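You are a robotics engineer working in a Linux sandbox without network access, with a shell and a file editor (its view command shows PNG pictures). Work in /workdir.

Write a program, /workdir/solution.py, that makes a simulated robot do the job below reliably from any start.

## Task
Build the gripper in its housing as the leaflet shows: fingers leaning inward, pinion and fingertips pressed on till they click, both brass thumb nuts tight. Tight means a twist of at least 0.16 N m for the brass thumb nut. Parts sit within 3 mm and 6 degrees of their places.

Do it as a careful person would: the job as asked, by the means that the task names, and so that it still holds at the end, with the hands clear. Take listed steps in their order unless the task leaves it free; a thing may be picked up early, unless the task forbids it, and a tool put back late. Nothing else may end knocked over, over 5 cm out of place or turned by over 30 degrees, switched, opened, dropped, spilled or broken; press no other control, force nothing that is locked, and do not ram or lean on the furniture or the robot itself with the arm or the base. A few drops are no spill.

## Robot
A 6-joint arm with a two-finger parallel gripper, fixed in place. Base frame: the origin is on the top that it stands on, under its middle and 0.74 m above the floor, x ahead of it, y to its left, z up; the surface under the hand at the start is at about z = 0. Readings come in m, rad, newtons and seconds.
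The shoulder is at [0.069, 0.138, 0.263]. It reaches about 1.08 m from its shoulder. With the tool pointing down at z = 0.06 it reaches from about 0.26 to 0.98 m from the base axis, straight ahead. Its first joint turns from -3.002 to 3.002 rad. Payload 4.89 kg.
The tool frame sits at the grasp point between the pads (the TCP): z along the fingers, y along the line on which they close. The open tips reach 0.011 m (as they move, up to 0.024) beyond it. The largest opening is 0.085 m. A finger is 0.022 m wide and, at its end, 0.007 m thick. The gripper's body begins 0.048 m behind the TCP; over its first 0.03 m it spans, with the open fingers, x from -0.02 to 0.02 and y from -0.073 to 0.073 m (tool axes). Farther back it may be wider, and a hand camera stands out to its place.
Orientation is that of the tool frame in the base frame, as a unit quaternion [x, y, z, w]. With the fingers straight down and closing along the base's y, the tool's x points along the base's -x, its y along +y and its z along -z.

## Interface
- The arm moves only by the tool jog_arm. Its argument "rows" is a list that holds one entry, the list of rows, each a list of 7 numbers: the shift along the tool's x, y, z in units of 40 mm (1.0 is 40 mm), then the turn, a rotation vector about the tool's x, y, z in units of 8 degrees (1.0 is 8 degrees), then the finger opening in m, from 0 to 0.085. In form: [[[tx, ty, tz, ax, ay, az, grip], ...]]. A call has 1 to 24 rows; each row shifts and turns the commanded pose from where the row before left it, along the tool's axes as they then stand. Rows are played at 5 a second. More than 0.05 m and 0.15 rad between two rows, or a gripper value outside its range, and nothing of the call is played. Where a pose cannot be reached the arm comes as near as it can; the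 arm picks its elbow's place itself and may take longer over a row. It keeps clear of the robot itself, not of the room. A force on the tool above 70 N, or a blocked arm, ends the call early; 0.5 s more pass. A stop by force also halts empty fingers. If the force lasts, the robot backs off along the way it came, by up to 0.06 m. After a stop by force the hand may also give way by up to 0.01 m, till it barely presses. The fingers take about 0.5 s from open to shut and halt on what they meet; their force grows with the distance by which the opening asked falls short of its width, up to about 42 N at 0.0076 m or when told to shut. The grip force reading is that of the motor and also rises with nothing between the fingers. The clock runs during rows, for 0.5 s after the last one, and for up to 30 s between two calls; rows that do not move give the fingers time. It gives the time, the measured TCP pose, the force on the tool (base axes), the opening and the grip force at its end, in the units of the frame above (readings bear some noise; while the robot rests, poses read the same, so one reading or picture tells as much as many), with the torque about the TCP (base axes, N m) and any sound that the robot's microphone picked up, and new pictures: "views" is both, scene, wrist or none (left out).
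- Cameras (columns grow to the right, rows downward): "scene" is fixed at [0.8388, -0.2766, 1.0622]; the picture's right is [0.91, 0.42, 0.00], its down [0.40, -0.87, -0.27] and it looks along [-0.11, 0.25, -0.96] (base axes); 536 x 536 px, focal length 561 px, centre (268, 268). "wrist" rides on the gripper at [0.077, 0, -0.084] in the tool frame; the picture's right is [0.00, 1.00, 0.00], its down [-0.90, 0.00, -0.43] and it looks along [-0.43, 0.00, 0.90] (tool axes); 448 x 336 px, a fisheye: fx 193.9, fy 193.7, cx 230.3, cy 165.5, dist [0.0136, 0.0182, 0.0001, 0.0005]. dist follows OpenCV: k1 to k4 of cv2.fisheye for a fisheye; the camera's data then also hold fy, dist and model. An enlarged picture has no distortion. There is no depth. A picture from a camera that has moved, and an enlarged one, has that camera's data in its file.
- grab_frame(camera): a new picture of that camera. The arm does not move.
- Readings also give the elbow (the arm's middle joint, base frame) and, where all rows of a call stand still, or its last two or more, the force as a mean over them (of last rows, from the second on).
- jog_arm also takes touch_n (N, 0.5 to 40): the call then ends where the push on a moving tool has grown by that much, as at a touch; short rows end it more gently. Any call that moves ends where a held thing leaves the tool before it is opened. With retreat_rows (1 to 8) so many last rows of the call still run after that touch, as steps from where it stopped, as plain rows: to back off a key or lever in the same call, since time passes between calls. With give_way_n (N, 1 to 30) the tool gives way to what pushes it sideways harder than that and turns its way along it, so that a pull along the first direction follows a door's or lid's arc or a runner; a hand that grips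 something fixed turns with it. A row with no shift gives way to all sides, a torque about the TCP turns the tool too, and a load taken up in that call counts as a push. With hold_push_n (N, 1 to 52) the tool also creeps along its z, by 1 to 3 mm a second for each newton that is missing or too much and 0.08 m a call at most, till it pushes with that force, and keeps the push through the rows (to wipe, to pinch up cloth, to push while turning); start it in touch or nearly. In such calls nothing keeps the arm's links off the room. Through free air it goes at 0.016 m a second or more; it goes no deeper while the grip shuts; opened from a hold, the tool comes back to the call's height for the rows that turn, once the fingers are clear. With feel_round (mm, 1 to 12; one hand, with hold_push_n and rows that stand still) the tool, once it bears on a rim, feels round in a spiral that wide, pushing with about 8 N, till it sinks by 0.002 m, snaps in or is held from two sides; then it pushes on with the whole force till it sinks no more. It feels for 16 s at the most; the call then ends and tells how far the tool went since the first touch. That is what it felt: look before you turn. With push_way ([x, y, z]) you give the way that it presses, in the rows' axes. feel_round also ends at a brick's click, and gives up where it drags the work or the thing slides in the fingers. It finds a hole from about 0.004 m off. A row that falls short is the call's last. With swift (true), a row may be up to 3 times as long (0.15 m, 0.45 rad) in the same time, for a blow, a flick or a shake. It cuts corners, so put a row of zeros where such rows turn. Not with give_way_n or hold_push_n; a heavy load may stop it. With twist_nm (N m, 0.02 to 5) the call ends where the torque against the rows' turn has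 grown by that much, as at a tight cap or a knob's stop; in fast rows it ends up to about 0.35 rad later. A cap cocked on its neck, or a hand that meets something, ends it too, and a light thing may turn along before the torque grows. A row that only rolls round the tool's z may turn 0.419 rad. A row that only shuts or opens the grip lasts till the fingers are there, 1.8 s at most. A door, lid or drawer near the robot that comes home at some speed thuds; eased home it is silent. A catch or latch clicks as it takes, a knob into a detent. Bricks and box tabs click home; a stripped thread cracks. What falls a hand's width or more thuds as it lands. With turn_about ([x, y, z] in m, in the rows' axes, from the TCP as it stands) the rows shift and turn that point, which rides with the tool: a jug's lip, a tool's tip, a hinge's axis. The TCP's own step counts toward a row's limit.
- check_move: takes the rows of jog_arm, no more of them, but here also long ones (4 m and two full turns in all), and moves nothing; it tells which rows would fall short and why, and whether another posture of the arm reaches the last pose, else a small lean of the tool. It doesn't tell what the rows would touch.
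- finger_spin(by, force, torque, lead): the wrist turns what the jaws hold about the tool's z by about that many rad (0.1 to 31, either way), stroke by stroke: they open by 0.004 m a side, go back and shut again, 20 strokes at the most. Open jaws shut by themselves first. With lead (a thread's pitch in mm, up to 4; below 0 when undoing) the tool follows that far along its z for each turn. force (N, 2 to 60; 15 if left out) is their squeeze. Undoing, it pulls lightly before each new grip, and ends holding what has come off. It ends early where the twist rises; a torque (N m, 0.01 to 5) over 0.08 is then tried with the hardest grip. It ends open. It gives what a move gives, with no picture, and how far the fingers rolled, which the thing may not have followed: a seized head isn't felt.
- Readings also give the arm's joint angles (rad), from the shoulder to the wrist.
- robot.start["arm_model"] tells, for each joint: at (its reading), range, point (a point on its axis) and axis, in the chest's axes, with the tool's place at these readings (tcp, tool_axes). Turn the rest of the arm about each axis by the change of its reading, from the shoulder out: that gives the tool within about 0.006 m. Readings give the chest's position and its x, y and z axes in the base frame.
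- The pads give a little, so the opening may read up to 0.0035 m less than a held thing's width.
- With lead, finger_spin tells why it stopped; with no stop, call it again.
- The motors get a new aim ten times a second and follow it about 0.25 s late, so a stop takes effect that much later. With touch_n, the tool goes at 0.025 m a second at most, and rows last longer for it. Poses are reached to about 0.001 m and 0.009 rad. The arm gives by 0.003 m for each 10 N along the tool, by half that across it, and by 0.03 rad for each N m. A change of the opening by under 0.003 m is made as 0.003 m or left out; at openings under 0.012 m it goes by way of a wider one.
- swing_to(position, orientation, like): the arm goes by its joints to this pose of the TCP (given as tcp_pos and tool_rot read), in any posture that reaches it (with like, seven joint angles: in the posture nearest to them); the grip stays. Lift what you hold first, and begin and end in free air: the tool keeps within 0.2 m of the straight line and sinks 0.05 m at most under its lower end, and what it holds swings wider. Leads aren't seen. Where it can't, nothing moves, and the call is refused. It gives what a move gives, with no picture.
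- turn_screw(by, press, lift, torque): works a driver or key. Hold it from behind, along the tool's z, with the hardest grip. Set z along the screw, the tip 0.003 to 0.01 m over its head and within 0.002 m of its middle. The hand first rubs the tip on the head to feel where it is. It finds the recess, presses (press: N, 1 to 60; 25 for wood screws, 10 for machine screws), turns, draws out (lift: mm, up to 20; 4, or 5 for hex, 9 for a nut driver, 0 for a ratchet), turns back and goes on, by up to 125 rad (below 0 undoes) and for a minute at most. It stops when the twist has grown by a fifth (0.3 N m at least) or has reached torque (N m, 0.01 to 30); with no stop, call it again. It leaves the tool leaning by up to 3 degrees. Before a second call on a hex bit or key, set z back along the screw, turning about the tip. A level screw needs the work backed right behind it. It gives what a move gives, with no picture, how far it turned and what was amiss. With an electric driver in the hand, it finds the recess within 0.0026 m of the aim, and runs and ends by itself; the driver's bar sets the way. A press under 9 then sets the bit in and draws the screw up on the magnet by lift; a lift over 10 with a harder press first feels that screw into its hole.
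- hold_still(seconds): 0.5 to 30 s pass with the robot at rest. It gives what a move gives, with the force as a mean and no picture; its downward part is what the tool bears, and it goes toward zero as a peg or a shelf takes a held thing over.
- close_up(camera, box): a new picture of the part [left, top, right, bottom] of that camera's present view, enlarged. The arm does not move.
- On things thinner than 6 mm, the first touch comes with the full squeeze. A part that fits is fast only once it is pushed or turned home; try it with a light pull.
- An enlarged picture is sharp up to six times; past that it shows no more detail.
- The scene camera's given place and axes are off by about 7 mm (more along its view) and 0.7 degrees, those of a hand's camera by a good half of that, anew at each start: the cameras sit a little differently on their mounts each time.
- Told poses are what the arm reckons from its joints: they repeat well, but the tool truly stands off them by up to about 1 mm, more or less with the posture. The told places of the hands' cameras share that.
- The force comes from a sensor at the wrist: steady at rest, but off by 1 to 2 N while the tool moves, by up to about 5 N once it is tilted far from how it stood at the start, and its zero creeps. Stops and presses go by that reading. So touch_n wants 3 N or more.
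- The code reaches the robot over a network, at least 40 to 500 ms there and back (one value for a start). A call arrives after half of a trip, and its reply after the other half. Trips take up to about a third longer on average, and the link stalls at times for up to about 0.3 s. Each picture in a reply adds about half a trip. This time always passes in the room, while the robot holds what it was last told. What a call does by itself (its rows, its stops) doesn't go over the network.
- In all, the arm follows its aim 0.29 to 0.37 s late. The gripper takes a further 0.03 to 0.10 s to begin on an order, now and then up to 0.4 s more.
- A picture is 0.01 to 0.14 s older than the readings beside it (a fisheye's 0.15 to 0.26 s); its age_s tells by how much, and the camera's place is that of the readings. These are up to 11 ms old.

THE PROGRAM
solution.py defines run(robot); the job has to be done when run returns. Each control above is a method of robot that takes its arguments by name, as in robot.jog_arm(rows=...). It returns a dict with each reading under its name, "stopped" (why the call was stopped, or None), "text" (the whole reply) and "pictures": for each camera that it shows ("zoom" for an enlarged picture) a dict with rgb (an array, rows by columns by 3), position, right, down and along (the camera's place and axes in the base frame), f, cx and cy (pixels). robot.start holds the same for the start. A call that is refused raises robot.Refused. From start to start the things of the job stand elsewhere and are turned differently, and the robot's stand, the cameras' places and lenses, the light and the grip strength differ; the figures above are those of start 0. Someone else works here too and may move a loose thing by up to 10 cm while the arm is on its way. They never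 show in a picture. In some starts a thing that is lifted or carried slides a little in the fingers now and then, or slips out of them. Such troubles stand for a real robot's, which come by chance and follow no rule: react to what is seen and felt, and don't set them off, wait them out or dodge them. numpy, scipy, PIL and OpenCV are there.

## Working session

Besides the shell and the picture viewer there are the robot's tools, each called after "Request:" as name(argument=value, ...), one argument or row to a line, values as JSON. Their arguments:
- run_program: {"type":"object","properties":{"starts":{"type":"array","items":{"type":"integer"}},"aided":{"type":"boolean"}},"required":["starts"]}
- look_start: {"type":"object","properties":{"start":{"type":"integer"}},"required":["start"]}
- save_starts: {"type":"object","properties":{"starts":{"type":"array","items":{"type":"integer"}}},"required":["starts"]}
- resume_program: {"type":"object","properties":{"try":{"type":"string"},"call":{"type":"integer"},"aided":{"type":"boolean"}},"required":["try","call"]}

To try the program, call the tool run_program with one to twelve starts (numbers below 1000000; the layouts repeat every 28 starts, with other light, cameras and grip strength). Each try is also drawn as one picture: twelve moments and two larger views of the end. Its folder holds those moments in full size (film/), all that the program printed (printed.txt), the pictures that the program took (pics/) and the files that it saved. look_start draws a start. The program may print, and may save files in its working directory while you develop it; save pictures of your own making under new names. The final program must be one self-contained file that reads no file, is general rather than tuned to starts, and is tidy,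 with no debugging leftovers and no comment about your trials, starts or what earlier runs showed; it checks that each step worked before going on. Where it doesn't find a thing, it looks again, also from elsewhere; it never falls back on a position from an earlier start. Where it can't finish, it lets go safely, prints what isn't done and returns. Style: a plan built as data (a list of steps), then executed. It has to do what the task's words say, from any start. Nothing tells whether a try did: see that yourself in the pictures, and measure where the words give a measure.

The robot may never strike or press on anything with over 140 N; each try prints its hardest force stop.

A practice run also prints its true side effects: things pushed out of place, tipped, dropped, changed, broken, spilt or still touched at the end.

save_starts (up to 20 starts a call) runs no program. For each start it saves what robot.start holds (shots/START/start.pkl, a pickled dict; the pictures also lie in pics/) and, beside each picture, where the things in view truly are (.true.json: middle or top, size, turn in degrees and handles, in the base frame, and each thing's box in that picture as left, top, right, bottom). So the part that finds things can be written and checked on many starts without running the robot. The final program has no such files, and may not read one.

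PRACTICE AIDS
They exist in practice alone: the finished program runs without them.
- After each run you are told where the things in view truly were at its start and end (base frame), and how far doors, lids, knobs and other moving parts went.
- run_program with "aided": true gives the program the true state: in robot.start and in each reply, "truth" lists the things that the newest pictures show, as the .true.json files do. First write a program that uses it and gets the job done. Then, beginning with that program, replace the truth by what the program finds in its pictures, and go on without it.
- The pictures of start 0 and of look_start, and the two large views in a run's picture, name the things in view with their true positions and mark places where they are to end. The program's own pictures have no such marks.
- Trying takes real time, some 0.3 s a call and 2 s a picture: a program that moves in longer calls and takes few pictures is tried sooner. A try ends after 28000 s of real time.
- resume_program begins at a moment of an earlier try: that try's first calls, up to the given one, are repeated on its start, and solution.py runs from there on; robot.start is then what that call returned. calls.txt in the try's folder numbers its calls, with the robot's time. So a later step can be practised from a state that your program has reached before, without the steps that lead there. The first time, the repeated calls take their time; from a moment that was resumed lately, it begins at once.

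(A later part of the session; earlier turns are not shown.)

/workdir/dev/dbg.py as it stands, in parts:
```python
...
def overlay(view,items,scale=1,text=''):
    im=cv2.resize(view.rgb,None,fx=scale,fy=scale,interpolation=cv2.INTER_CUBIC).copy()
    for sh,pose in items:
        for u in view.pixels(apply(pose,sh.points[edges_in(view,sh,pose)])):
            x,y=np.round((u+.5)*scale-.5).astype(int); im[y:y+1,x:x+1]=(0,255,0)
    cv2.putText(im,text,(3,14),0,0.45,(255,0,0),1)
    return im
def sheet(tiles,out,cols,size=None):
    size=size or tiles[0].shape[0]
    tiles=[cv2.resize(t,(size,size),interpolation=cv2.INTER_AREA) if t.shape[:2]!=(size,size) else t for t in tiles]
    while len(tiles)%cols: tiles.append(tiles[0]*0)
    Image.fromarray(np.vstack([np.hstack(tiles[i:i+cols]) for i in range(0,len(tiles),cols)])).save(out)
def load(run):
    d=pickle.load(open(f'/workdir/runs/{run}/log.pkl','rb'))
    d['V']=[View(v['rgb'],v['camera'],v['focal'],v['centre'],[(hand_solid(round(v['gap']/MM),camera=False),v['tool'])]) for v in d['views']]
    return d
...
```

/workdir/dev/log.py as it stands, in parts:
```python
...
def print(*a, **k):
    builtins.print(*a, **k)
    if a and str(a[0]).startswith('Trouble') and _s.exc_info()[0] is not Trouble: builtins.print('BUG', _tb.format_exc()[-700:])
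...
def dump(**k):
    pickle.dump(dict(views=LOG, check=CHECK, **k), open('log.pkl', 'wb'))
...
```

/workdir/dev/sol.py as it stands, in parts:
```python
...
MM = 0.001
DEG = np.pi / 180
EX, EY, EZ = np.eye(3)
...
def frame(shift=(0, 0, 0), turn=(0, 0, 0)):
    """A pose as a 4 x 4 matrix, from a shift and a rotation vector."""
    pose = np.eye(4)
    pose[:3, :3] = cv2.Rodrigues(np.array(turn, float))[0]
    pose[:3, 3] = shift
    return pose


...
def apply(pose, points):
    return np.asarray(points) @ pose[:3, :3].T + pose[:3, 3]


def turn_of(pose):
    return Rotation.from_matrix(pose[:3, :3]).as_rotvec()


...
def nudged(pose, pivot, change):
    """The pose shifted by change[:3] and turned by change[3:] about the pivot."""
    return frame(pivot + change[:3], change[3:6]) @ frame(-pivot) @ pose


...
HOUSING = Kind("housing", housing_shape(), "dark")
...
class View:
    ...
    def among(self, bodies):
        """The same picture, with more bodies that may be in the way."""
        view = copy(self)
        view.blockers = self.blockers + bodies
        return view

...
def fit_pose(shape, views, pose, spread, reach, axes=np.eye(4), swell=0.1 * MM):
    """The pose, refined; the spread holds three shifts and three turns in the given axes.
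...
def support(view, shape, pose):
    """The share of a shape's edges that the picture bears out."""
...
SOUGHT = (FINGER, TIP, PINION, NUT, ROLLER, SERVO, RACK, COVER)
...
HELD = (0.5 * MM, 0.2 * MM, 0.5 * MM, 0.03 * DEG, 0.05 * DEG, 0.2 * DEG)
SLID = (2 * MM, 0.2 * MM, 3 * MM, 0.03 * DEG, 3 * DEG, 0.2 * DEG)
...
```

View /workdir/runs/029_start30/film.png

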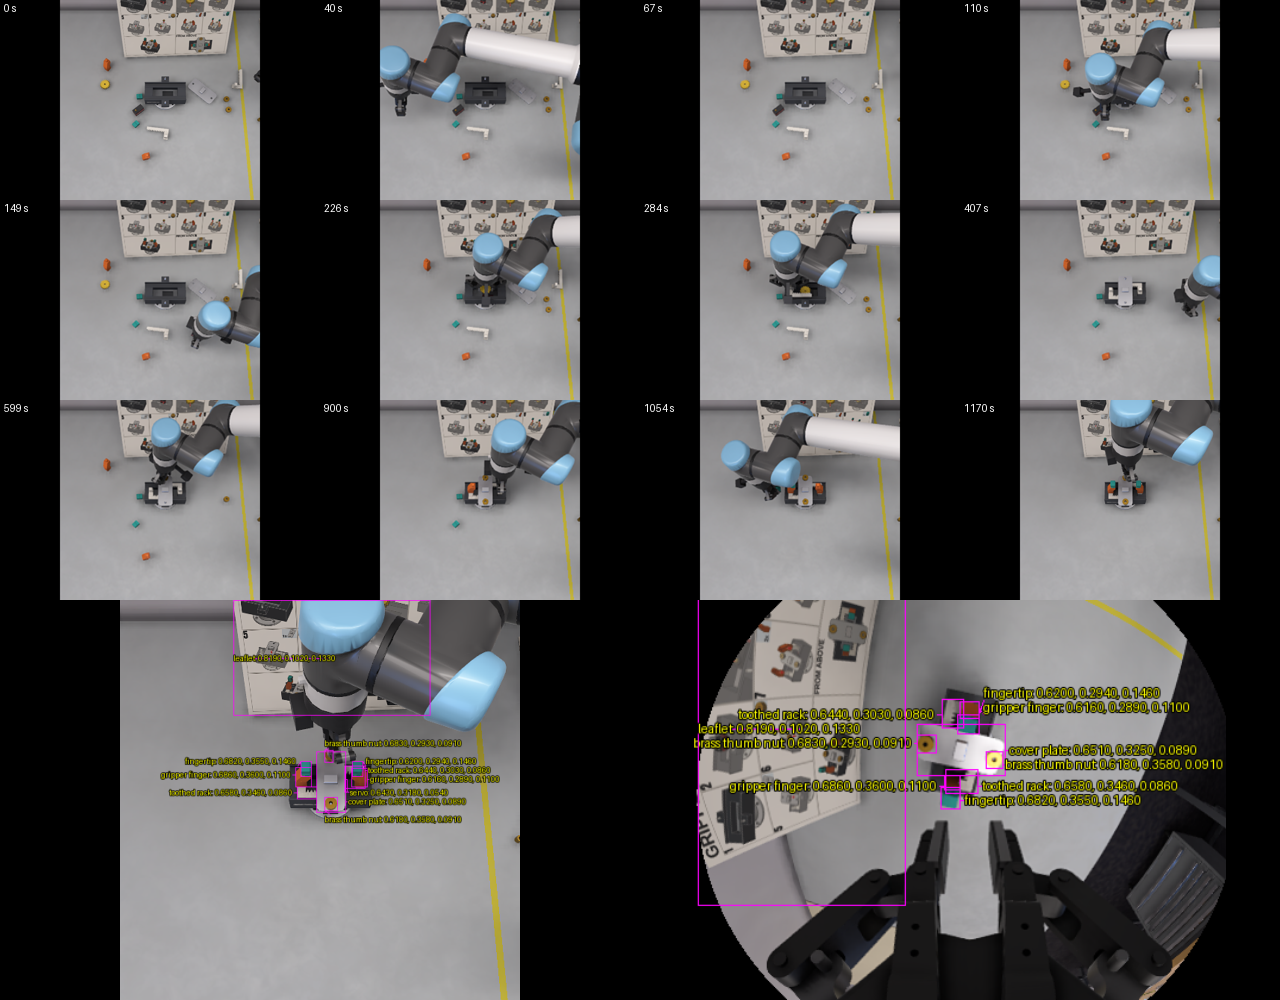

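```bash
cd /workdir && cat runs/029_start30/full.txt | cut -c1-230
```

```text
housing [ 650.41  324.87    0.95   -0.     -0.02 -135.47] mount [-0.56  0.43 -4.31 -0.22 -0.26  0.42]
loose: inion 0.61 (857 458); ertip 0.56 (723 396); servo 0.87 (683 437); rack 0.70 (570 446); b nut 0.78 (475 161); b nut 0.80 (442 188); plate 0.74 (565 203); rack 0.80 (502 65); plate 0.33 (457 -141); inger 0.83 (904 399); inger
== servo call 46 t 104.3 cpu 28
   inspect servo q 0.50 -> 0.78 [683. 437.  23.] up 1.00 pic 23
   SLID [-1.01  0.   -0.68 -0.    0.    0.12] q 0.62 gap 20.0 pic 25
   took w20 tilt 0 [ 0.08  0.   -0.08 -0.    0.    0.12] q 0.62 gap 20.0 pic 25
   #62 jog_arm {'touch_n': 3} | stopped in row 6: the force on the tool changed by as much as was asked | {} z 47.2 F [-0.4, 0.6, 0.7] gap 20.0
   inspect servo q 0.62 -> 0.77 [460. 347.  23.] up 1.00 pic 29
   SLID [-0.82 -0.01  1.64 -0.   -0.96  0.09] q 0.67 gap 40.0 pic 31
   took w40 tilt 0 [-1.39 -0.01  1.15 -0.   -0.96  0.09] q 0.67 gap 40.0 pic 31
   lined [-0.19 -0.11 17.05 -0.04  0.2  -0.09] seen [-0.04  0.2  -0.25] pic 36
   #82 jog_arm {'touch_n': 4} | stopped in row 4: the force on the tool changed by as much as was asked | {} z 94.5 F [-0.4, 0.2, 0.5] gap 40.0
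   #83 jog_arm {'hold_push_n': 12, 'feel_round': 2} | stopped in row 3: it sank and bears again, or is held from two sides | {'mean force': [-1.1, -0.23, 6.52], 'the tool went since the first touch': [0.0, -0.0008, -0.0138]} z 80.
   #84 jog_arm {'hold_push_n': 2} | None | {'mean force': [-0.59, -0.19, 1.71]} z 80.2 F [-0.8, -0.1, 2.6] gap 40.0
   entered [-0.25  0.84 -1.24  0.83 -0.03 -0.21]
   measured [ 0.27  0.57  0.03  0.81 -0.02 -0.54] q 0.81 pic 40
The servo is in.
== pinion call 91 t 197.8 cpu 45
   inspect pinion q 0.70 -> 0.83 [857. 457.   5.] up 1.00 pic 42
   took w39 tilt 0 [ 0.31 -0.18  0.33  0.    0.01 -0.02] q 0.83 gap 39.2 pic 44
   lined [-0.22 -0.26  9.12 -0.01  0.28 -0.11] seen [ 0.14 -0.   -0.23] pic 48
   #107 jog_arm {'touch_n': 4} | stopped in row 7: the force on the tool changed by as much as was asked | {} z 97.9 F [-0.2, 0.1, 0.7] gap 39.2
   entered [-0.38  0.45  2.    0.11  0.1  -0.06]
   #108 jog_arm {'hold_push_n': 10} | None | {'mean force': [-2.11, -0.43, 8.68]} z 97.5 F [-2.3, -0.4, 10.7] gap 39.2
   #109 jog_arm {'hold_push_n': 14} | None | {'mean force': [-1.9, 0.43, 12.4]} z 97.5 F [-1.7, 0.7, 12.9] gap 39.2
   #110 jog_arm {'hold_push_n': 18} | None | {'mean force': [-1.61, -0.47, 16.44], 'heard': 'snap'} z 96.6 F [-3.2, 0.1, 16.2] gap 39.2
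   #111 jog_arm {'hold_push_n': 2} | None | {'mean force': [-0.19, 0.92, 5.46]} z 96.5 F [-0.1, 0.4, 2.8] gap 39.2
   pressed True [-0.16  0.68  0.6 ]
   measured [ 0.46 -0.09  0.4   0.16  0.13  0.03] q 0.88 pic 52
The pinion is in.
== first rack call 118 t 249.1 cpu 54
   inspect rack q 0.69 -> 0.74 [501.  65.  17.] up 1.00 pic 54
   took w12 tilt 0 [-0.66 -0.14 -0.36  0.    0.    0.02] q 0.87 gap 11.9 pic 56
   lined [ 0.24 -0.08 12.87  0.21  0.18  0.14] seen [ 0.08 -0.21 -0.06] pic 60
   #135 jog_arm {'touch_n': 4} | stopped in row 9: the force on the tool changed by as much as was asked | {} z 108.4 F [-0.1, 0.4, 1.1] gap 11.9
   entered [-0.36 -0.76  0.55 -0.35  0.22 -0.28]
   measured [ 0.37  0.5   0.13 -0.33  0.2  -0.47] q 0.91 pic 64
The first rack is in.
== second rack call 143 t 301.4 cpu 65
   inspect rack q 0.76 -> 0.77 [571. 447.  17.] up 1.00 pic 66
   took w12 tilt 0 [-0.18 -0.    0.3   0.    0.    0.  ] q 0.74 gap 11.9 pic 68
   lined [-0.09  0.03 13.38 -0.03  0.13 -0.05] seen [-0.13 -0.46 -0.23] pic 72
   #160 jog_arm {'touch_n': 4} | stopped in row 9: the force on the tool changed by as much as was asked | {} z 108.6 F [-0.2, 0.2, 1.0] gap 11.9
   entered [ 0.29  0.47  0.3  -0.05  0.08 -0.08]
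   measured [-0.42  0.1   0.38 -0.04  0.05 -0.22] q 0.86 pic 76
The second rack is in.
== cover plate call 168 t 348.2 cpu 76
   inspect cover plate q 0.88 -> 0.86 [565. 202.   9.] up 1.00 pic 78
   SLID [-0.75 -0.27  0.18  0.    0.18  0.27] q 0.70 gap 15.9 pic 80
   took w16 tilt 0 [ 0.14 -0.27 -0.62  0.    0.18  0.27] q 0.70 gap 15.9 pic 80
   lined [-0.11  0.35 15.85  0.1  -0.15 -0.09] seen [-0.21  0.38  0.03] pic 86
   #189 jog_arm {'touch_n': 4} | stopped in row 10: the force on the tool changed by as much as was asked | {} z 113.2 F [-0.3, 0.3, 0.6] gap 15.9
   entered [-0.5  -0.62  0.17 -0.2   0.26 -0.04]
   measured [-0.22  0.34  0.12 -0.16  0.24 -0.14] q 0.82 pic 90
The cover plate is in.
== first thumb nut call 196 t 401.6 cpu 87
   inspect thumb nut q 0.77 -> 0.84 [442. 189.   7.] up 1.00 pic 92
   took w22 tilt 0 [-0.46 -0.27 -0.07 -0.    0.   -0.  ] q 0.70 gap 22.4 pic 94
   lined [-0.36 -0.01 10.66  0.05  0.05  0.  ] seen [ 0.58 -0.13 -0.12] pic 98
   #212 jog_arm {'touch_n': 4} | stopped in row 5: the force on the tool changed by as much as was asked | {} z 120.3 F [-0.1, 0.2, 0.0] gap 22.4
   entered [ 0.04  0.69  6.51  0.02 -0.01 -0.02]
   #213 finger_spin {'by': 31, 'force': 20, 'torque': 0.25, 'lead': 1.0} | None | {'mean force': [-0.52, -0.03, -0.14], 'fingers rolled': 18.5, 'strokes': 7} z 117.0 F [-0.6, 0.2, -0.2] gap 34.3
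   #214 finger_spin {'by': 31, 'force': 20, 'torque': 0.25, 'lead': 1.0} | None | {'mean force': [-0.49, 0.14, -0.08], 'fingers rolled': 18.85, 'strokes': 7} z 113.4 F [-0.3, 0.3, 0.0] gap 34.3
   #216 finger_spin {'by': np.float64(12.967658897787583), 'force': 20, 'torque': 0.25, 'lead': 1.0} | the twist at the wrist rose to the torque asked for | {'mean force': [-0.31, -0.36, -0.08], 'fingers rolled': 3.159, 'strokes':
   screwed True 6.5
   measured [-0.03 -0.05  0.44  0.    0.    0.1 ] q 0.74 pic 102
The first thumb nut is in.
== second thumb nut call 223 t 605.5 cpu 94
   inspect thumb nut q 0.77 -> 0.81 [475. 162.   7.] up 1.00 pic 104
   took w22 tilt 0 [ 0.02 -0.27  0.49 -0.    0.   -0.  ] q 0.71 gap 21.9 pic 106
   lined [ 0.06 -0.4  10.67 -0.25  0.27  0.05] seen [-0.26 -0.26 -0.23] pic 111
   #241 jog_arm {'touch_n': 4} | stopped in row 5: the force on the tool changed by as much as was asked | {} z 120.7 F [-0.1, -0.5, 0.5] gap 21.9
   entered [ 0.5   0.53  6.51  0.05  0.2  -0.06]
   #242 finger_spin {'by': 31, 'force': 20, 'torque': 0.25, 'lead': 1.0} | None | {'mean force': [-0.29, -0.04, -0.15], 'fingers rolled': 18.326, 'strokes': 7} z 117.2 F [-0.4, 0.0, 0.0] gap 32.7
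   #243 finger_spin {'by': 31, 'force': 20, 'torque': 0.25, 'lead': 1.0} | None | {'mean force': [-0.47, -0.05, -0.38], 'fingers rolled': 18.85, 'strokes': 7} z 113.8 F [-0.6, -0.1, -0.2] gap 32.1
   #245 finger_spin {'by': np.float64(13.167523548578835), 'force': 20, 'torque': 0.25, 'lead': 1.0} | the twist at the wrist rose to the torque asked for | {'mean force': [-0.7, -0.18, -0.54], 'fingers rolled': 0.733, 'strokes': 
   screwed True 6.5
   measured [ 0.03 -0.12  0.63 -0.    0.    0.51] q 0.78 pic 115
The second thumb nut is in.
== first finger call 252 t 797.4 cpu 101
   inspect finger q 0.80 -> 0.81 [535. 537.  33.] up 1.00 pic 117
   took w19 tilt 0 [ 0.07 -0.19 -0.24 -0.    0.   -0.01] q 0.74 gap 19.2 pic 119
   lined [-0.27  0.02 27.57  0.05 -0.01 -0.09] seen [ 0.01 -0.23  0.05] pic 123
   #268 jog_arm {'touch_n': 4} | stopped in row 16: the force on the tool changed by as much as was asked | {} z 141.0 F [-0.7, 0.1, 0.9] gap 19.2
   entered [-0.54 -0.05  0.08 -0.02  0.03  0.49]
   measured [-0.11  1.09 -0.28 -0.    0.05 -0.29] q 0.86 pic 127
The first finger is in.
== second finger call 276 t 837.9 cpu 108
   inspect finger q 0.61 -> 0.82 [904. 398.  33.] up 1.00 pic 129
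   took w19 tilt 15 [ 0.01 -0.21  0.2  -0.    0.   -0.02] q 0.85 gap 19.2 pic 131
   #292 jog_arm {'touch_n': 3} | stopped in row 6: the force on the tool changed by as much as was asked | {} z 62.3 F [-0.5, 0.4, 0.0] gap 18.9
   inspect finger q 0.76 -> 0.87 [525. 452.  33.] up 1.00 pic 135
   took w19 tilt 0 [-0.29 -0.28  0.28 -0.    0.    0.  ] q 0.91 gap 19.2 pic 137
   lined [-0.19  0.33 27.74  0.19  0.13  0.08] seen [ 0.29 -0.83  0.15] pic 141
   #310 jog_arm {'touch_n': 4} | stopped in row 16: the force on the tool changed by as much as was asked | {} z 141.0 F [-0.5, 0.1, 0.3] gap 19.2
   entered [ 0.59  0.61 -0.51  0.2   0.16  0.09]
   measured [-0.45  0.38 -0.28  0.18  0.15 -0.07] q 0.85 pic 145
The second finger is in.
== first fingertip call 318 t 918.3 cpu 121
   inspect fingertip q 0.63 -> 0.87 [652. 481.   9.] up -0.00 pic 147
   SLID [-0.74 -0.11 -0.48 -0.   -0.    0.01] q 0.80 gap 18.4 pic 149
   took w19 tilt 45 [ 0.52 -0.11  0.07 -0.   -0.    0.01] q 0.80 gap 18.4 pic 149
   #333 jog_arm {'touch_n': 3} | stopped in row 6: the force on the tool changed by as much as was asked | {} z 32.9 F [0.1, 0.3, 1.7] gap 18.4
   inspect fingertip q 0.50 -> 0.75 [630. 473.  12.] up 1.00 pic 153
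   took w19 tilt 0 [-0.08  0.03  0.05 -0.   -0.    0.04] q 0.89 gap 18.4 pic 155
   lined [-0.11  0.06 12.19  0.09 -0.01 -0.03] seen [0.36 0.15 0.04] pic 159
   #351 jog_arm {'touch_n': 4} | stopped in row 6: the force on the tool changed by as much as was asked | {} z 173.6 F [-0.8, -0.1, 1.0] gap 18.9
   #352 jog_arm {'hold_push_n': 12} | None | {'mean force': [-1.61, -0.83, 7.18]} z 171.6 F [-1.6, -1.0, 9.0] gap 18.9
   #353 jog_arm {'hold_push_n': 2} | None | {'mean force': [-1.15, -0.31, 4.49]} z 171.7 F [-1.1, -0.2, 3.3] gap 18.9
   #354 jog_arm {'hold_push_n': 12, 'feel_round': 2} | stopped in row 3: it sank and bears again, or is held from two sides | {'mean force': [-1.23, -0.46, 7.18], 'the tool went since the first touch': [-0.0001, -0.0006, -0.0043],
   #355 jog_arm {'hold_push_n': 2} | None | {'mean force': [-0.66, 0.35, 1.77]} z 167.0 F [-0.9, 0.5, 3.5] gap 18.9
   entered [ 0.69 -1.04 -0.11 -0.29 -0.17 -0.84]
   pressed True [ 0.02 -0.32 -0.11]
   measured [ 0.47 -1.8   2.11 -0.39 -0.1  -1.25] q 0.74 pic 163
   measured [-0.1  -0.99  0.75  0.02  0.   -0.28] q 0.82 pic 167
The first fingertip is in.
== second fingertip call 375 t 1022.3 cpu 133
   inspect fingertip q 0.61 -> 0.78 [722. 395.   9.] up -0.00 pic 169
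   took w19 tilt 15 [-0.35 -0.02  0.15 -0.   -0.    0.01] q 0.91 gap 18.1 pic 171
   #393 jog_arm {'touch_n': 3} | stopped in row 7: the force on the tool changed by as much as was asked | {} z 30.1 F [0.1, -0.1, 0.7] gap 18.1
   inspect fingertip q 0.53 -> 0.95 [630. 473.   9.] up -0.00 pic 175
   SLID [ 0.48  0.01  3.22 -0.    6.79  0.04] q 0.93 gap 18.4 pic 177
   took w19 tilt 45 [ 0.11  0.01  3.51 -0.    6.79  0.04] q 0.93 gap 18.4 pic 177
   #411 jog_arm {'touch_n': 3} | stopped in row 6: the force on the tool changed by as much as was asked | {} z 35.3 F [-0.5, -0.7, 0.8] gap 18.4
   inspect fingertip q 0.42 -> 0.79 [628. 474.  12.] up 1.00 pic 181
   took w19 tilt 0 [-0.43  0.   -0.19 -0.    0.   -0.  ] q 0.79 gap 18.4 pic 183
   lined [ 0.26  0.17 11.58 -0.34 -0.22  0.24] seen [ 0.21 -0.8   0.09] pic 188
   #432 jog_arm {'touch_n': 4} | stopped in row 6: the force on the tool changed by as much as was asked | {} z 173.4 F [-0.3, 0.3, 1.4] gap 18.9
   #433 jog_arm {'hold_push_n': 12} | None | {'mean force': [-0.28, 0.8, 6.99]} z 171.0 F [-0.5, 1.2, 9.1] gap 18.9
   #434 jog_arm {'hold_push_n': 2} | None | {'mean force': [-0.15, 0.64, 3.84]} z 171.1 F [-0.1, 0.5, 2.6] gap 18.9
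   #435 jog_arm {'hold_push_n': 12, 'feel_round': 2} | stopped in row 3: it sank and bears again, or is held from two sides | {'mean force': [-0.39, 0.69, 7.13], 'the tool went since the first touch': [0.0003, 0.0, -0.0043], 'hear
   #436 jog_arm {'hold_push_n': 2} | None | {'mean force': [-1.0, -0.3, 1.71]} z 166.7 F [-1.0, -0.2, 2.1] gap 18.9
   entered [ 1.17 -0.18 -0.26 -0.1   0.03 -0.74]
   pressed True [ 0.4  -0.3  -0.36]
   measured [-1.33 -0.97  1.43 -0.04 -0.11 -1.01] q 0.82 pic 192
The second fingertip is in.
```

```bash
cd /workdir/dev && ls ../runs/029_start30/film | head -20; cat > t23.py <<'E'
from dbg import *
d=load(sys.argv[1]); K={k.name:k for k in SOUGHT}; T=[]
for i in map(int,sys.argv[2].split(',')):
    v,m=d['V'][i],d['views'][i]; sh=K[m['kind']].shape
    for w in ('before','after'): T.append(overlay(v,[(sh,m['tool']@m[w])],2,f"{i} {w} {support(v,sh,m['tool']@m[w]):.2f}"))
sheet(T,'/tmp/m.png',2,760)
E
python t23.py 029_start30 31,177
```

```text
00_0s.png
01_40s.png
02_67s.png
03_110s.png
04_149s.png
05_226s.png
06_284s.png
07_407s.png
08_599s.png
09_900s.png
10_1054s.png
11_1170s.png
```

View /tmp/m.png

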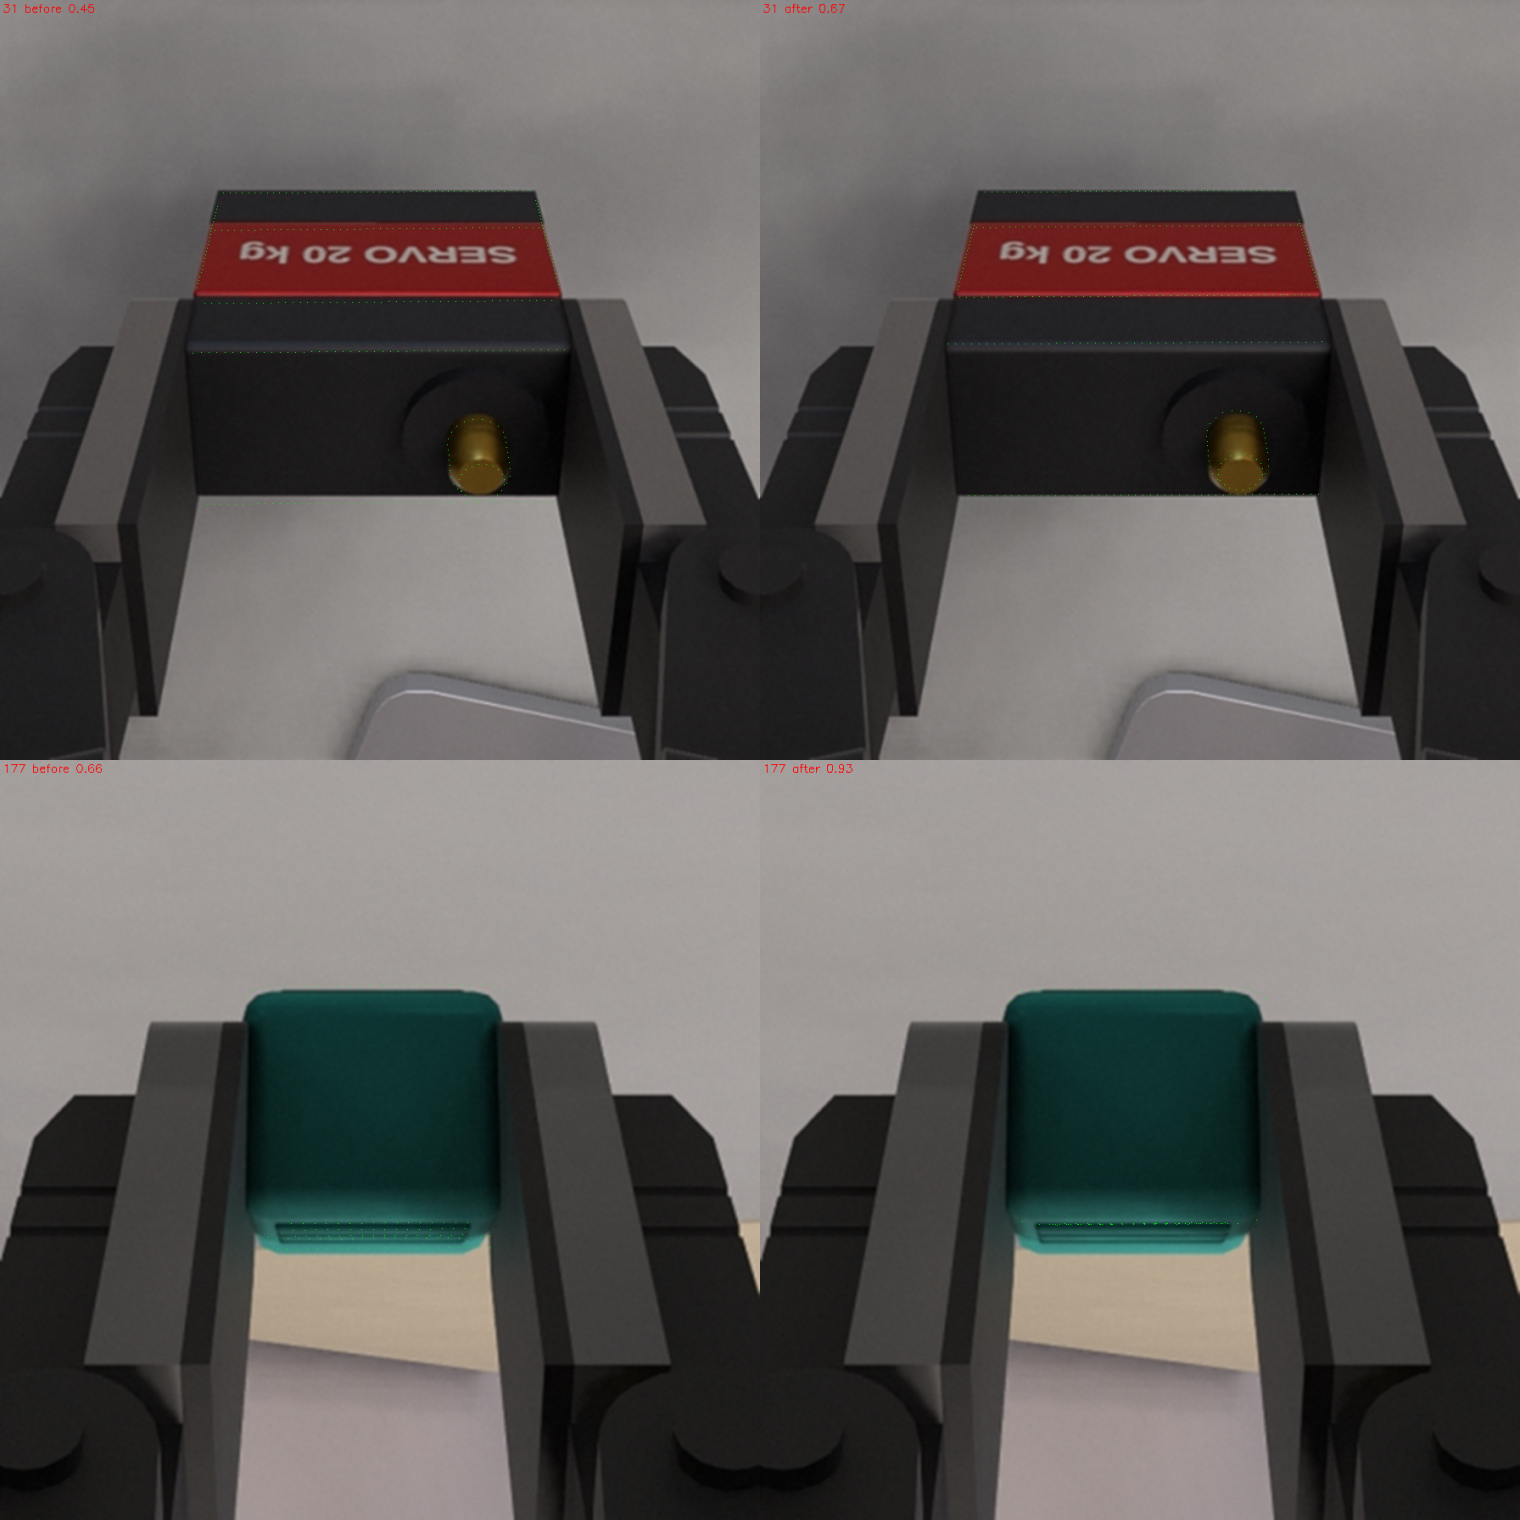

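```bash
cd /workdir/dev && cat > t24.py <<'E'
# in-hand options: first picture of each hold, with simulated slides
from dbg import *
K={k.name:k for k in SOUGHT}
R=[]
for run in sys.argv[1:]:
    d=load(run)
    for i,m in enumerate(d['views']):
        if 'before' not in m or not d['views'][i-1]['tag'].startswith('take'): continue
        v=d['V'][i].among([(HOUSING.shape,d['H'])]); sh=K[m['kind']].shape; tool=m['tool']
        down=tool[:3,:3].T@-EZ
        for dz,rot in ((0,0),(2,0),(4,0),(7,0),(3,6)):
            piv=np.array([0,0,0.018])
            hold=nudged(m['before'],piv,np.r_[-down*dz*MM,0,rot*DEG,0]); known=tool@hold
            P=[known,fit_pose(sh,[v],known,HELD,MM,tool,MM)]
            for x,z in product((0,-3*MM,3*MM),(0,-3*MM,3*MM,6*MM)):
                P.append(fit_pose(sh,[v],tool@frame((x,0,z))@hold,SLID,1.5*MM,tool,MM))
            R.append(dict(run=run,i=i,kind=m['kind'],dz=dz,rot=rot,P=[inv(tool)@p for p in P],q=[support(v,sh,p) for p in P],true=m['before']))
pickle.dump(R,open('/tmp/held.pkl','wb'))
for r in R:
    if r['dz'] in (0,4):
        j=2+int(np.argmax(r['q'][2:])); sh=K[r['kind']].shape
        e=lambda p:np.r_[(apply(p,sh.middle)-apply(r['true'],sh.middle))[[0,2]]/MM,turn_of(p@inv(r['true']))[1]/DEG].round(1)
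        print(r['run'][:3],r['i'],r['kind'][-6:],r['dz'],'q %.2f %.2f %.2f'%(r['q'][0],r['q'][1],r['q'][j]),e(r['P'][1]),e(r['P'][j]),end=' | ' if r['dz']==0 else '\n')
E
timeout 570 python t24.py 027_start21 028_start30 029_start30
```

```text
027 3 servo 0 q 0.80 0.88 0.89 [-0. -0.  0.] [-0.1  0.   0.6] | 027 3 servo 4 q 0.20 0.21 0.88 [-0.1 -4.1  0. ] [ 0.2 -0.3  0.6]
027 4 servo 0 q 0.73 0.74 0.71 [0. 0. 0.] [0.2 0.1 2.9] | 027 4 servo 4 q 0.22 0.21 0.72 [-0.1 -4.1  0. ] [-0.3  0.8  2.9]
027 17 pinion 0 q 0.85 0.87 0.87 [-0.1 -0.1 -0. ] [-0.1 -0.1 -0.1] | 027 17 pinion 4 q 0.29 0.33 0.86 [ 0. -4.  0.] [ 0.2 -0.4 -0.1]
027 18 pinion 0 q 0.85 0.85 0.85 [-0. -0. -0.] [-0.  -0.  -0.1] | 027 18 pinion 4 q 0.29 0.32 0.84 [ 0.1 -3.9  0. ] [ 0.3 -0.4 -0.1]
027 30 rack 0 q 0.69 0.86 0.86 [-0.2 -0.1 -0. ] [-0.1 -0.3 -1.1] | 027 30 rack 4 q 0.20 0.23 0.86 [ 0.2 -3.9  0. ] [-0.  -0.4 -1.2]
027 31 rack 0 q 0.85 0.88 0.90 [-0.  0. -0.] [ 0.4 -0.5 -1.9] | 027 31 rack 4 q 0.20 0.21 0.90 [ 0.2 -3.9  0. ] [ 0.5 -0.6 -2. ]
027 42 rack 0 q 0.67 0.73 0.76 [ 0.2 -0.2 -0. ] [ 0.6 -0.5 -0.5] | 027 42 rack 4 q 0.30 0.33 0.78 [ 0.1 -4.2  0. ] [ 0.7 -0.6 -0.5]
027 43 rack 0 q 0.88 0.88 0.90 [-0.1 -0.  -0. ] [-0.1  0.1 -0.2] | 027 43 rack 4 q 0.32 0.34 0.92 [-0.2 -4.2 -0. ] [-0.   0.  -0.2]
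027 56  plate 0 q 0.60 0.68 0.74 [-0.1 -0.1 -0. ] [-0.3  0.2 -0.2] | 027 56  plate 4 q 0.14 0.29 0.75 [-0.3 -4.2  0. ] [-0.6  0.6 -0.2]
027 57  plate 0 q 0.86 0.89 0.89 [-0. -0. -0.] [ 0.  -0.1 -0.1] | 027 57  plate 4 q 0.12 0.33 0.87 [-0.4 -4.4 -0. ] [ 0.2 -0.3 -0.1]
027 71 mb nut 0 q 0.15 0.75 0.75 [0.6 0.5 0. ] [0.5 0.7 0.7] | 027 71 mb nut 4 q 0.09 0.09 0.77 [-1.5 -4.2 -0. ] [ 1.8 -1.   0.7]
027 77 mb nut 0 q 0.62 0.71 0.71 [ 0.1  0.1 -0. ] [ 0.1  0.1 -0. ] | 027 77 mb nut 4 q 0.05 0.05 0.71 [-0.1 -4.1  0. ] [ 0.4 -0.3 -0. ]
027 78 mb nut 0 q 0.66 0.66 0.68 [-0. -0.  0.] [-0.  -0.   0.1] | 027 78 mb nut 4 q 0.05 0.04 0.66 [-0.1 -4.   0. ] [ 0.3 -0.4  0.1]
027 89 mb nut 0 q 0.29 0.79 0.80 [-0.3 -0.2  0. ] [ 0.7 -1.5  0.3] | 027 89 mb nut 4 q 0.12 0.11 0.79 [-0.1 -4.1  0. ] [ 0.1 -0.7  0. ]
027 90 mb nut 0 q 0.71 0.71 0.71 [-0. -0.  0.] [-0. -0. -0.] | 027 90 mb nut 4 q 0.05 0.09 0.72 [ 0.1 -3.9  0. ] [ 0.3 -0.4  0.2]
027 104 finger 0 q 0.58 0.64 0.79 [0.2 0.1 0. ] [-2.4  3.4  1.8] | 027 104 finger 4 q 0.28 0.44 0.80 [-0.1 -4.  -0. ] [-2.2  3.   1.8]
027 105 finger 0 q 0.75 0.66 0.76 [0.2 0.2 0. ] [-2.3  3.4  1.7] | 027 105 finger 4 q 0.45 0.41 0.78 [-0. -4. -0.] [-2.1  3.1  1.7]
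027 116 finger 0 q 0.89 0.83 0.96 [0.1 0.1 0. ] [-1.   1.2  1.4] | 027 116 finger 4 q 0.38 0.54 0.94 [ 0.  -3.9  0. ] [-0.8  0.9  1.4]
027 117 finger 0 q 0.73 0.81 0.87 [0.1 0.1 0. ] [-0.1  0.3  1.2] | 027 117 finger 4 q 0.45 0.54 0.89 [ 0.  -3.9  0. ] [-0.5  1.   1.2]
027 131 gertip 0 q 0.32 0.71 0.94 [ 0.2  0.2 -0. ] [-2.7  3.8 -0.5] | 027 131 gertip 4 q 0.10 0.36 0.94 [-1.7 -3.6  0. ] [-1.8  2.7 -0.5]
027 137 gertip 0 q 0.65 0.74 0.92 [0.2 0.1 0. ] [-2.   2.6  3.3] | 027 137 gertip 4 q 0.47 0.49 0.87 [-2.9 -2.9  0. ] [-2.6  3.4 -2.6]
027 143 gertip 0 q 0.49 0.78 0.87 [0.3 0.3 0. ] [-2.3  3.9  1.7] | 027 143 gertip 4 q 0.20 0.31 0.87 [ 0.3 -3.8  0. ] [-0.4  1.5  1.7]
027 144 gertip 0 q 0.80 0.82 0.85 [-0.  0.  0.] [0.  0.3 1.6] | 027 144 gertip 4 q 0.30 0.34 0.82 [ 0.1 -3.9 -0. ] [ 0.3 -0.   1.6]
027 153 gertip 0 q 0.64 0.79 0.89 [0.2 0.2 0. ] [0.2 0.5 1.6] | 027 153 gertip 4 q 0.08 0.30 0.94 [ 0.3 -3.8 -0. ] [-0.3  1.3 -0.4]
027 154 gertip 0 q 0.92 0.92 0.90 [-0. -0.  0.] [0.  0.2 1.5] | 027 154 gertip 4 q 0.35 0.19 0.90 [-0.  -4.1  0. ] [ 0.3 -0.1  1.5]
028 25 servo 0 q 0.32 0.71 0.72 [-0.5 -0.3  0. ] [-0.4 -0.3  0.5] | 028 25 servo 4 q 0.23 0.37 0.69 [ 0.5 -3.7  0. ] [-0.2 -0.6  0.5]
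028 31 servo 0 q 0.26 0.32 0.49 [-0.5 -0.3 -0. ] [-0.3  2.5 -1.4] | 028 31 servo 4 q 0.08 0.18 0.49 [ 2.6 -3.  -0. ] [-0.4  2.6 -1.4]
028 37 servo 0 q 0.80 0.82 0.82 [0.1 0.1 0. ] [0.1 0.1 0. ] | 028 37 servo 4 q 0.23 0.21 0.82 [-2.9 -2.9  0. ] [0.1 0.1 0. ]
028 43 servo 0 q 0.37 0.76 0.77 [0.3 0.2 0. ] [0.2 0.5 0.5] | 028 43 servo 4 q 0.08 0.16 0.77 [ 0. -4.  0.] [0.4 0.1 0.5]
028 55 pinion 0 q 0.66 0.85 0.85 [ 0.  0. -0.] [-0.1  0.1 -0.1] | 028 55 pinion 4 q 0.19 0.24 0.84 [-0.1 -4.1 -0. ] [ 0.2 -0.3 -0.1]
029 25 servo 0 q 0.21 0.62 0.64 [-1.  -0.7  0. ] [-1.  -0.7  0.5] | 029 25 servo 4 q 0.34 0.24 0.56 [ 0.8 -3.4  0. ] [-2.7  1.7  0.5]
029 31 servo 0 q 0.45 0.43 0.67 [ 0. -0.  0.] [-0.4  1.6 -1. ] | 029 31 servo 4 q 0.21 0.19 0.76 [-0.2 -4.1 -0. ] [-0.2  1.2 -1. ]
029 44 pinion 0 q 0.83 0.83 0.84 [-0.1 -0.   0. ] [-0.1  0.   0.2] | 029 44 pinion 4 q 0.23 0.24 0.83 [-0.2 -4.1  0. ] [ 0.2 -0.4  0.2]
029 56 rack 0 q 0.65 0.87 0.87 [-0.1 -0.3  0. ] [-0.2 -0.1  0.5] | 029 56 rack 4 q 0.16 0.27 0.86 [ 1.1 -2.5 -0. ] [-0.1 -0.4  0.4]
029 68 rack 0 q 0.74 0.70 0.73 [-0.2 -0.1 -0. ] [-0.2  0.1 -0.6] | 029 68 rack 4 q 0.29 0.28 0.74 [-0.4 -4.4  0. ] [-0.3  0.2 -0.6]
029 80  plate 0 q 0.32 0.52 0.70 [-0.5 -0.2  0. ] [-0.8  0.2  0.2] | 029 80  plate 4 q 0.08 0.38 0.63 [ 0.5 -3.7 -0. ] [-0.6 -0.   0.2]
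029 94 mb nut 0 q 0.53 0.70 0.72 [0.1 0.1 0. ] [-0.9  1.5  0.4] | 029 94 mb nut 4 q 0.06 0.06 0.73 [-0.2 -4.1 -0. ] [-0.6  1.1  0.5]
029 106 mb nut 0 q 0.52 0.71 0.71 [0.1 0.1 0. ] [0.  0.2 0.3] | 029 106 mb nut 4 q 0.03 0.10 0.71 [-0. -4.  0.] [ 0.3 -0.2  0.3]
029 119 finger 0 q 0.28 0.74 0.88 [-0.5 -0.3  0. ] [-1.6  1.3  0.2] | 029 119 finger 4 q 0.26 0.35 0.79 [-0. -4.  0.] [-2.2  2.1  0.3]
029 131 finger 0 q 0.28 0.85 0.86 [0.4 0.3 0. ] [0.3 0.4 0.1] | 029 131 finger 4 q 0.14 0.28 0.86 [ 1.  -3.8 -0. ] [0.2 0.6 0.2]
029 137 finger 0 q 0.23 0.91 0.90 [0.2 0.1 0. ] [0.1 0.3 0.7] | 029 137 finger 4 q 0.24 0.49 0.92 [ 0.  -3.9 -0. ] [-0.4  1.   0.8]
029 149 gertip 0 q 0.11 0.80 0.89 [-0.7 -0.5 -0. ] [-0.6 -0.7 -0.7] | 029 149 gertip 4 q 0.34 0.19 0.92 [ 2.5 -3.  -0. ] [-0.7 -0.5 -0.7]
029 155 gertip 0 q 0.17 0.89 0.92 [-0.3 -0.2 -0. ] [-2.8  3.1  1.7] | 029 155 gertip 4 q 0.57 0.57 0.94 [ 0. -4. -0.] [-2.5  2.6  1.7]
029 171 gertip 0 q 0.91 0.91 0.91 [ 0.  0. -0.] [-0.   0.1 -0.1] | 029 171 gertip 4 q 0.24 0.29 0.86 [-0.9 -3.7 -0. ] [ 1.2 -1.6 -0.1]
029 177 gertip 0 q 0.66 0.71 0.97 [-0.1 -0.1  0. ] [-2.9  5.7  6.8] | 029 177 gertip 4 q 0.05 0.05 0.90 [-2.8 -2.8  0. ] [-2.1  1.   5.9]
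029 183 gertip 0 q 0.79 0.79 0.90 [0. 0. 0.] [0.  0.4 1.9] | 029 183 gertip 4 q 0.28 0.04 0.89 [-0.1 -4.1  0. ] [ 0.3 -0.1  1.9]
```

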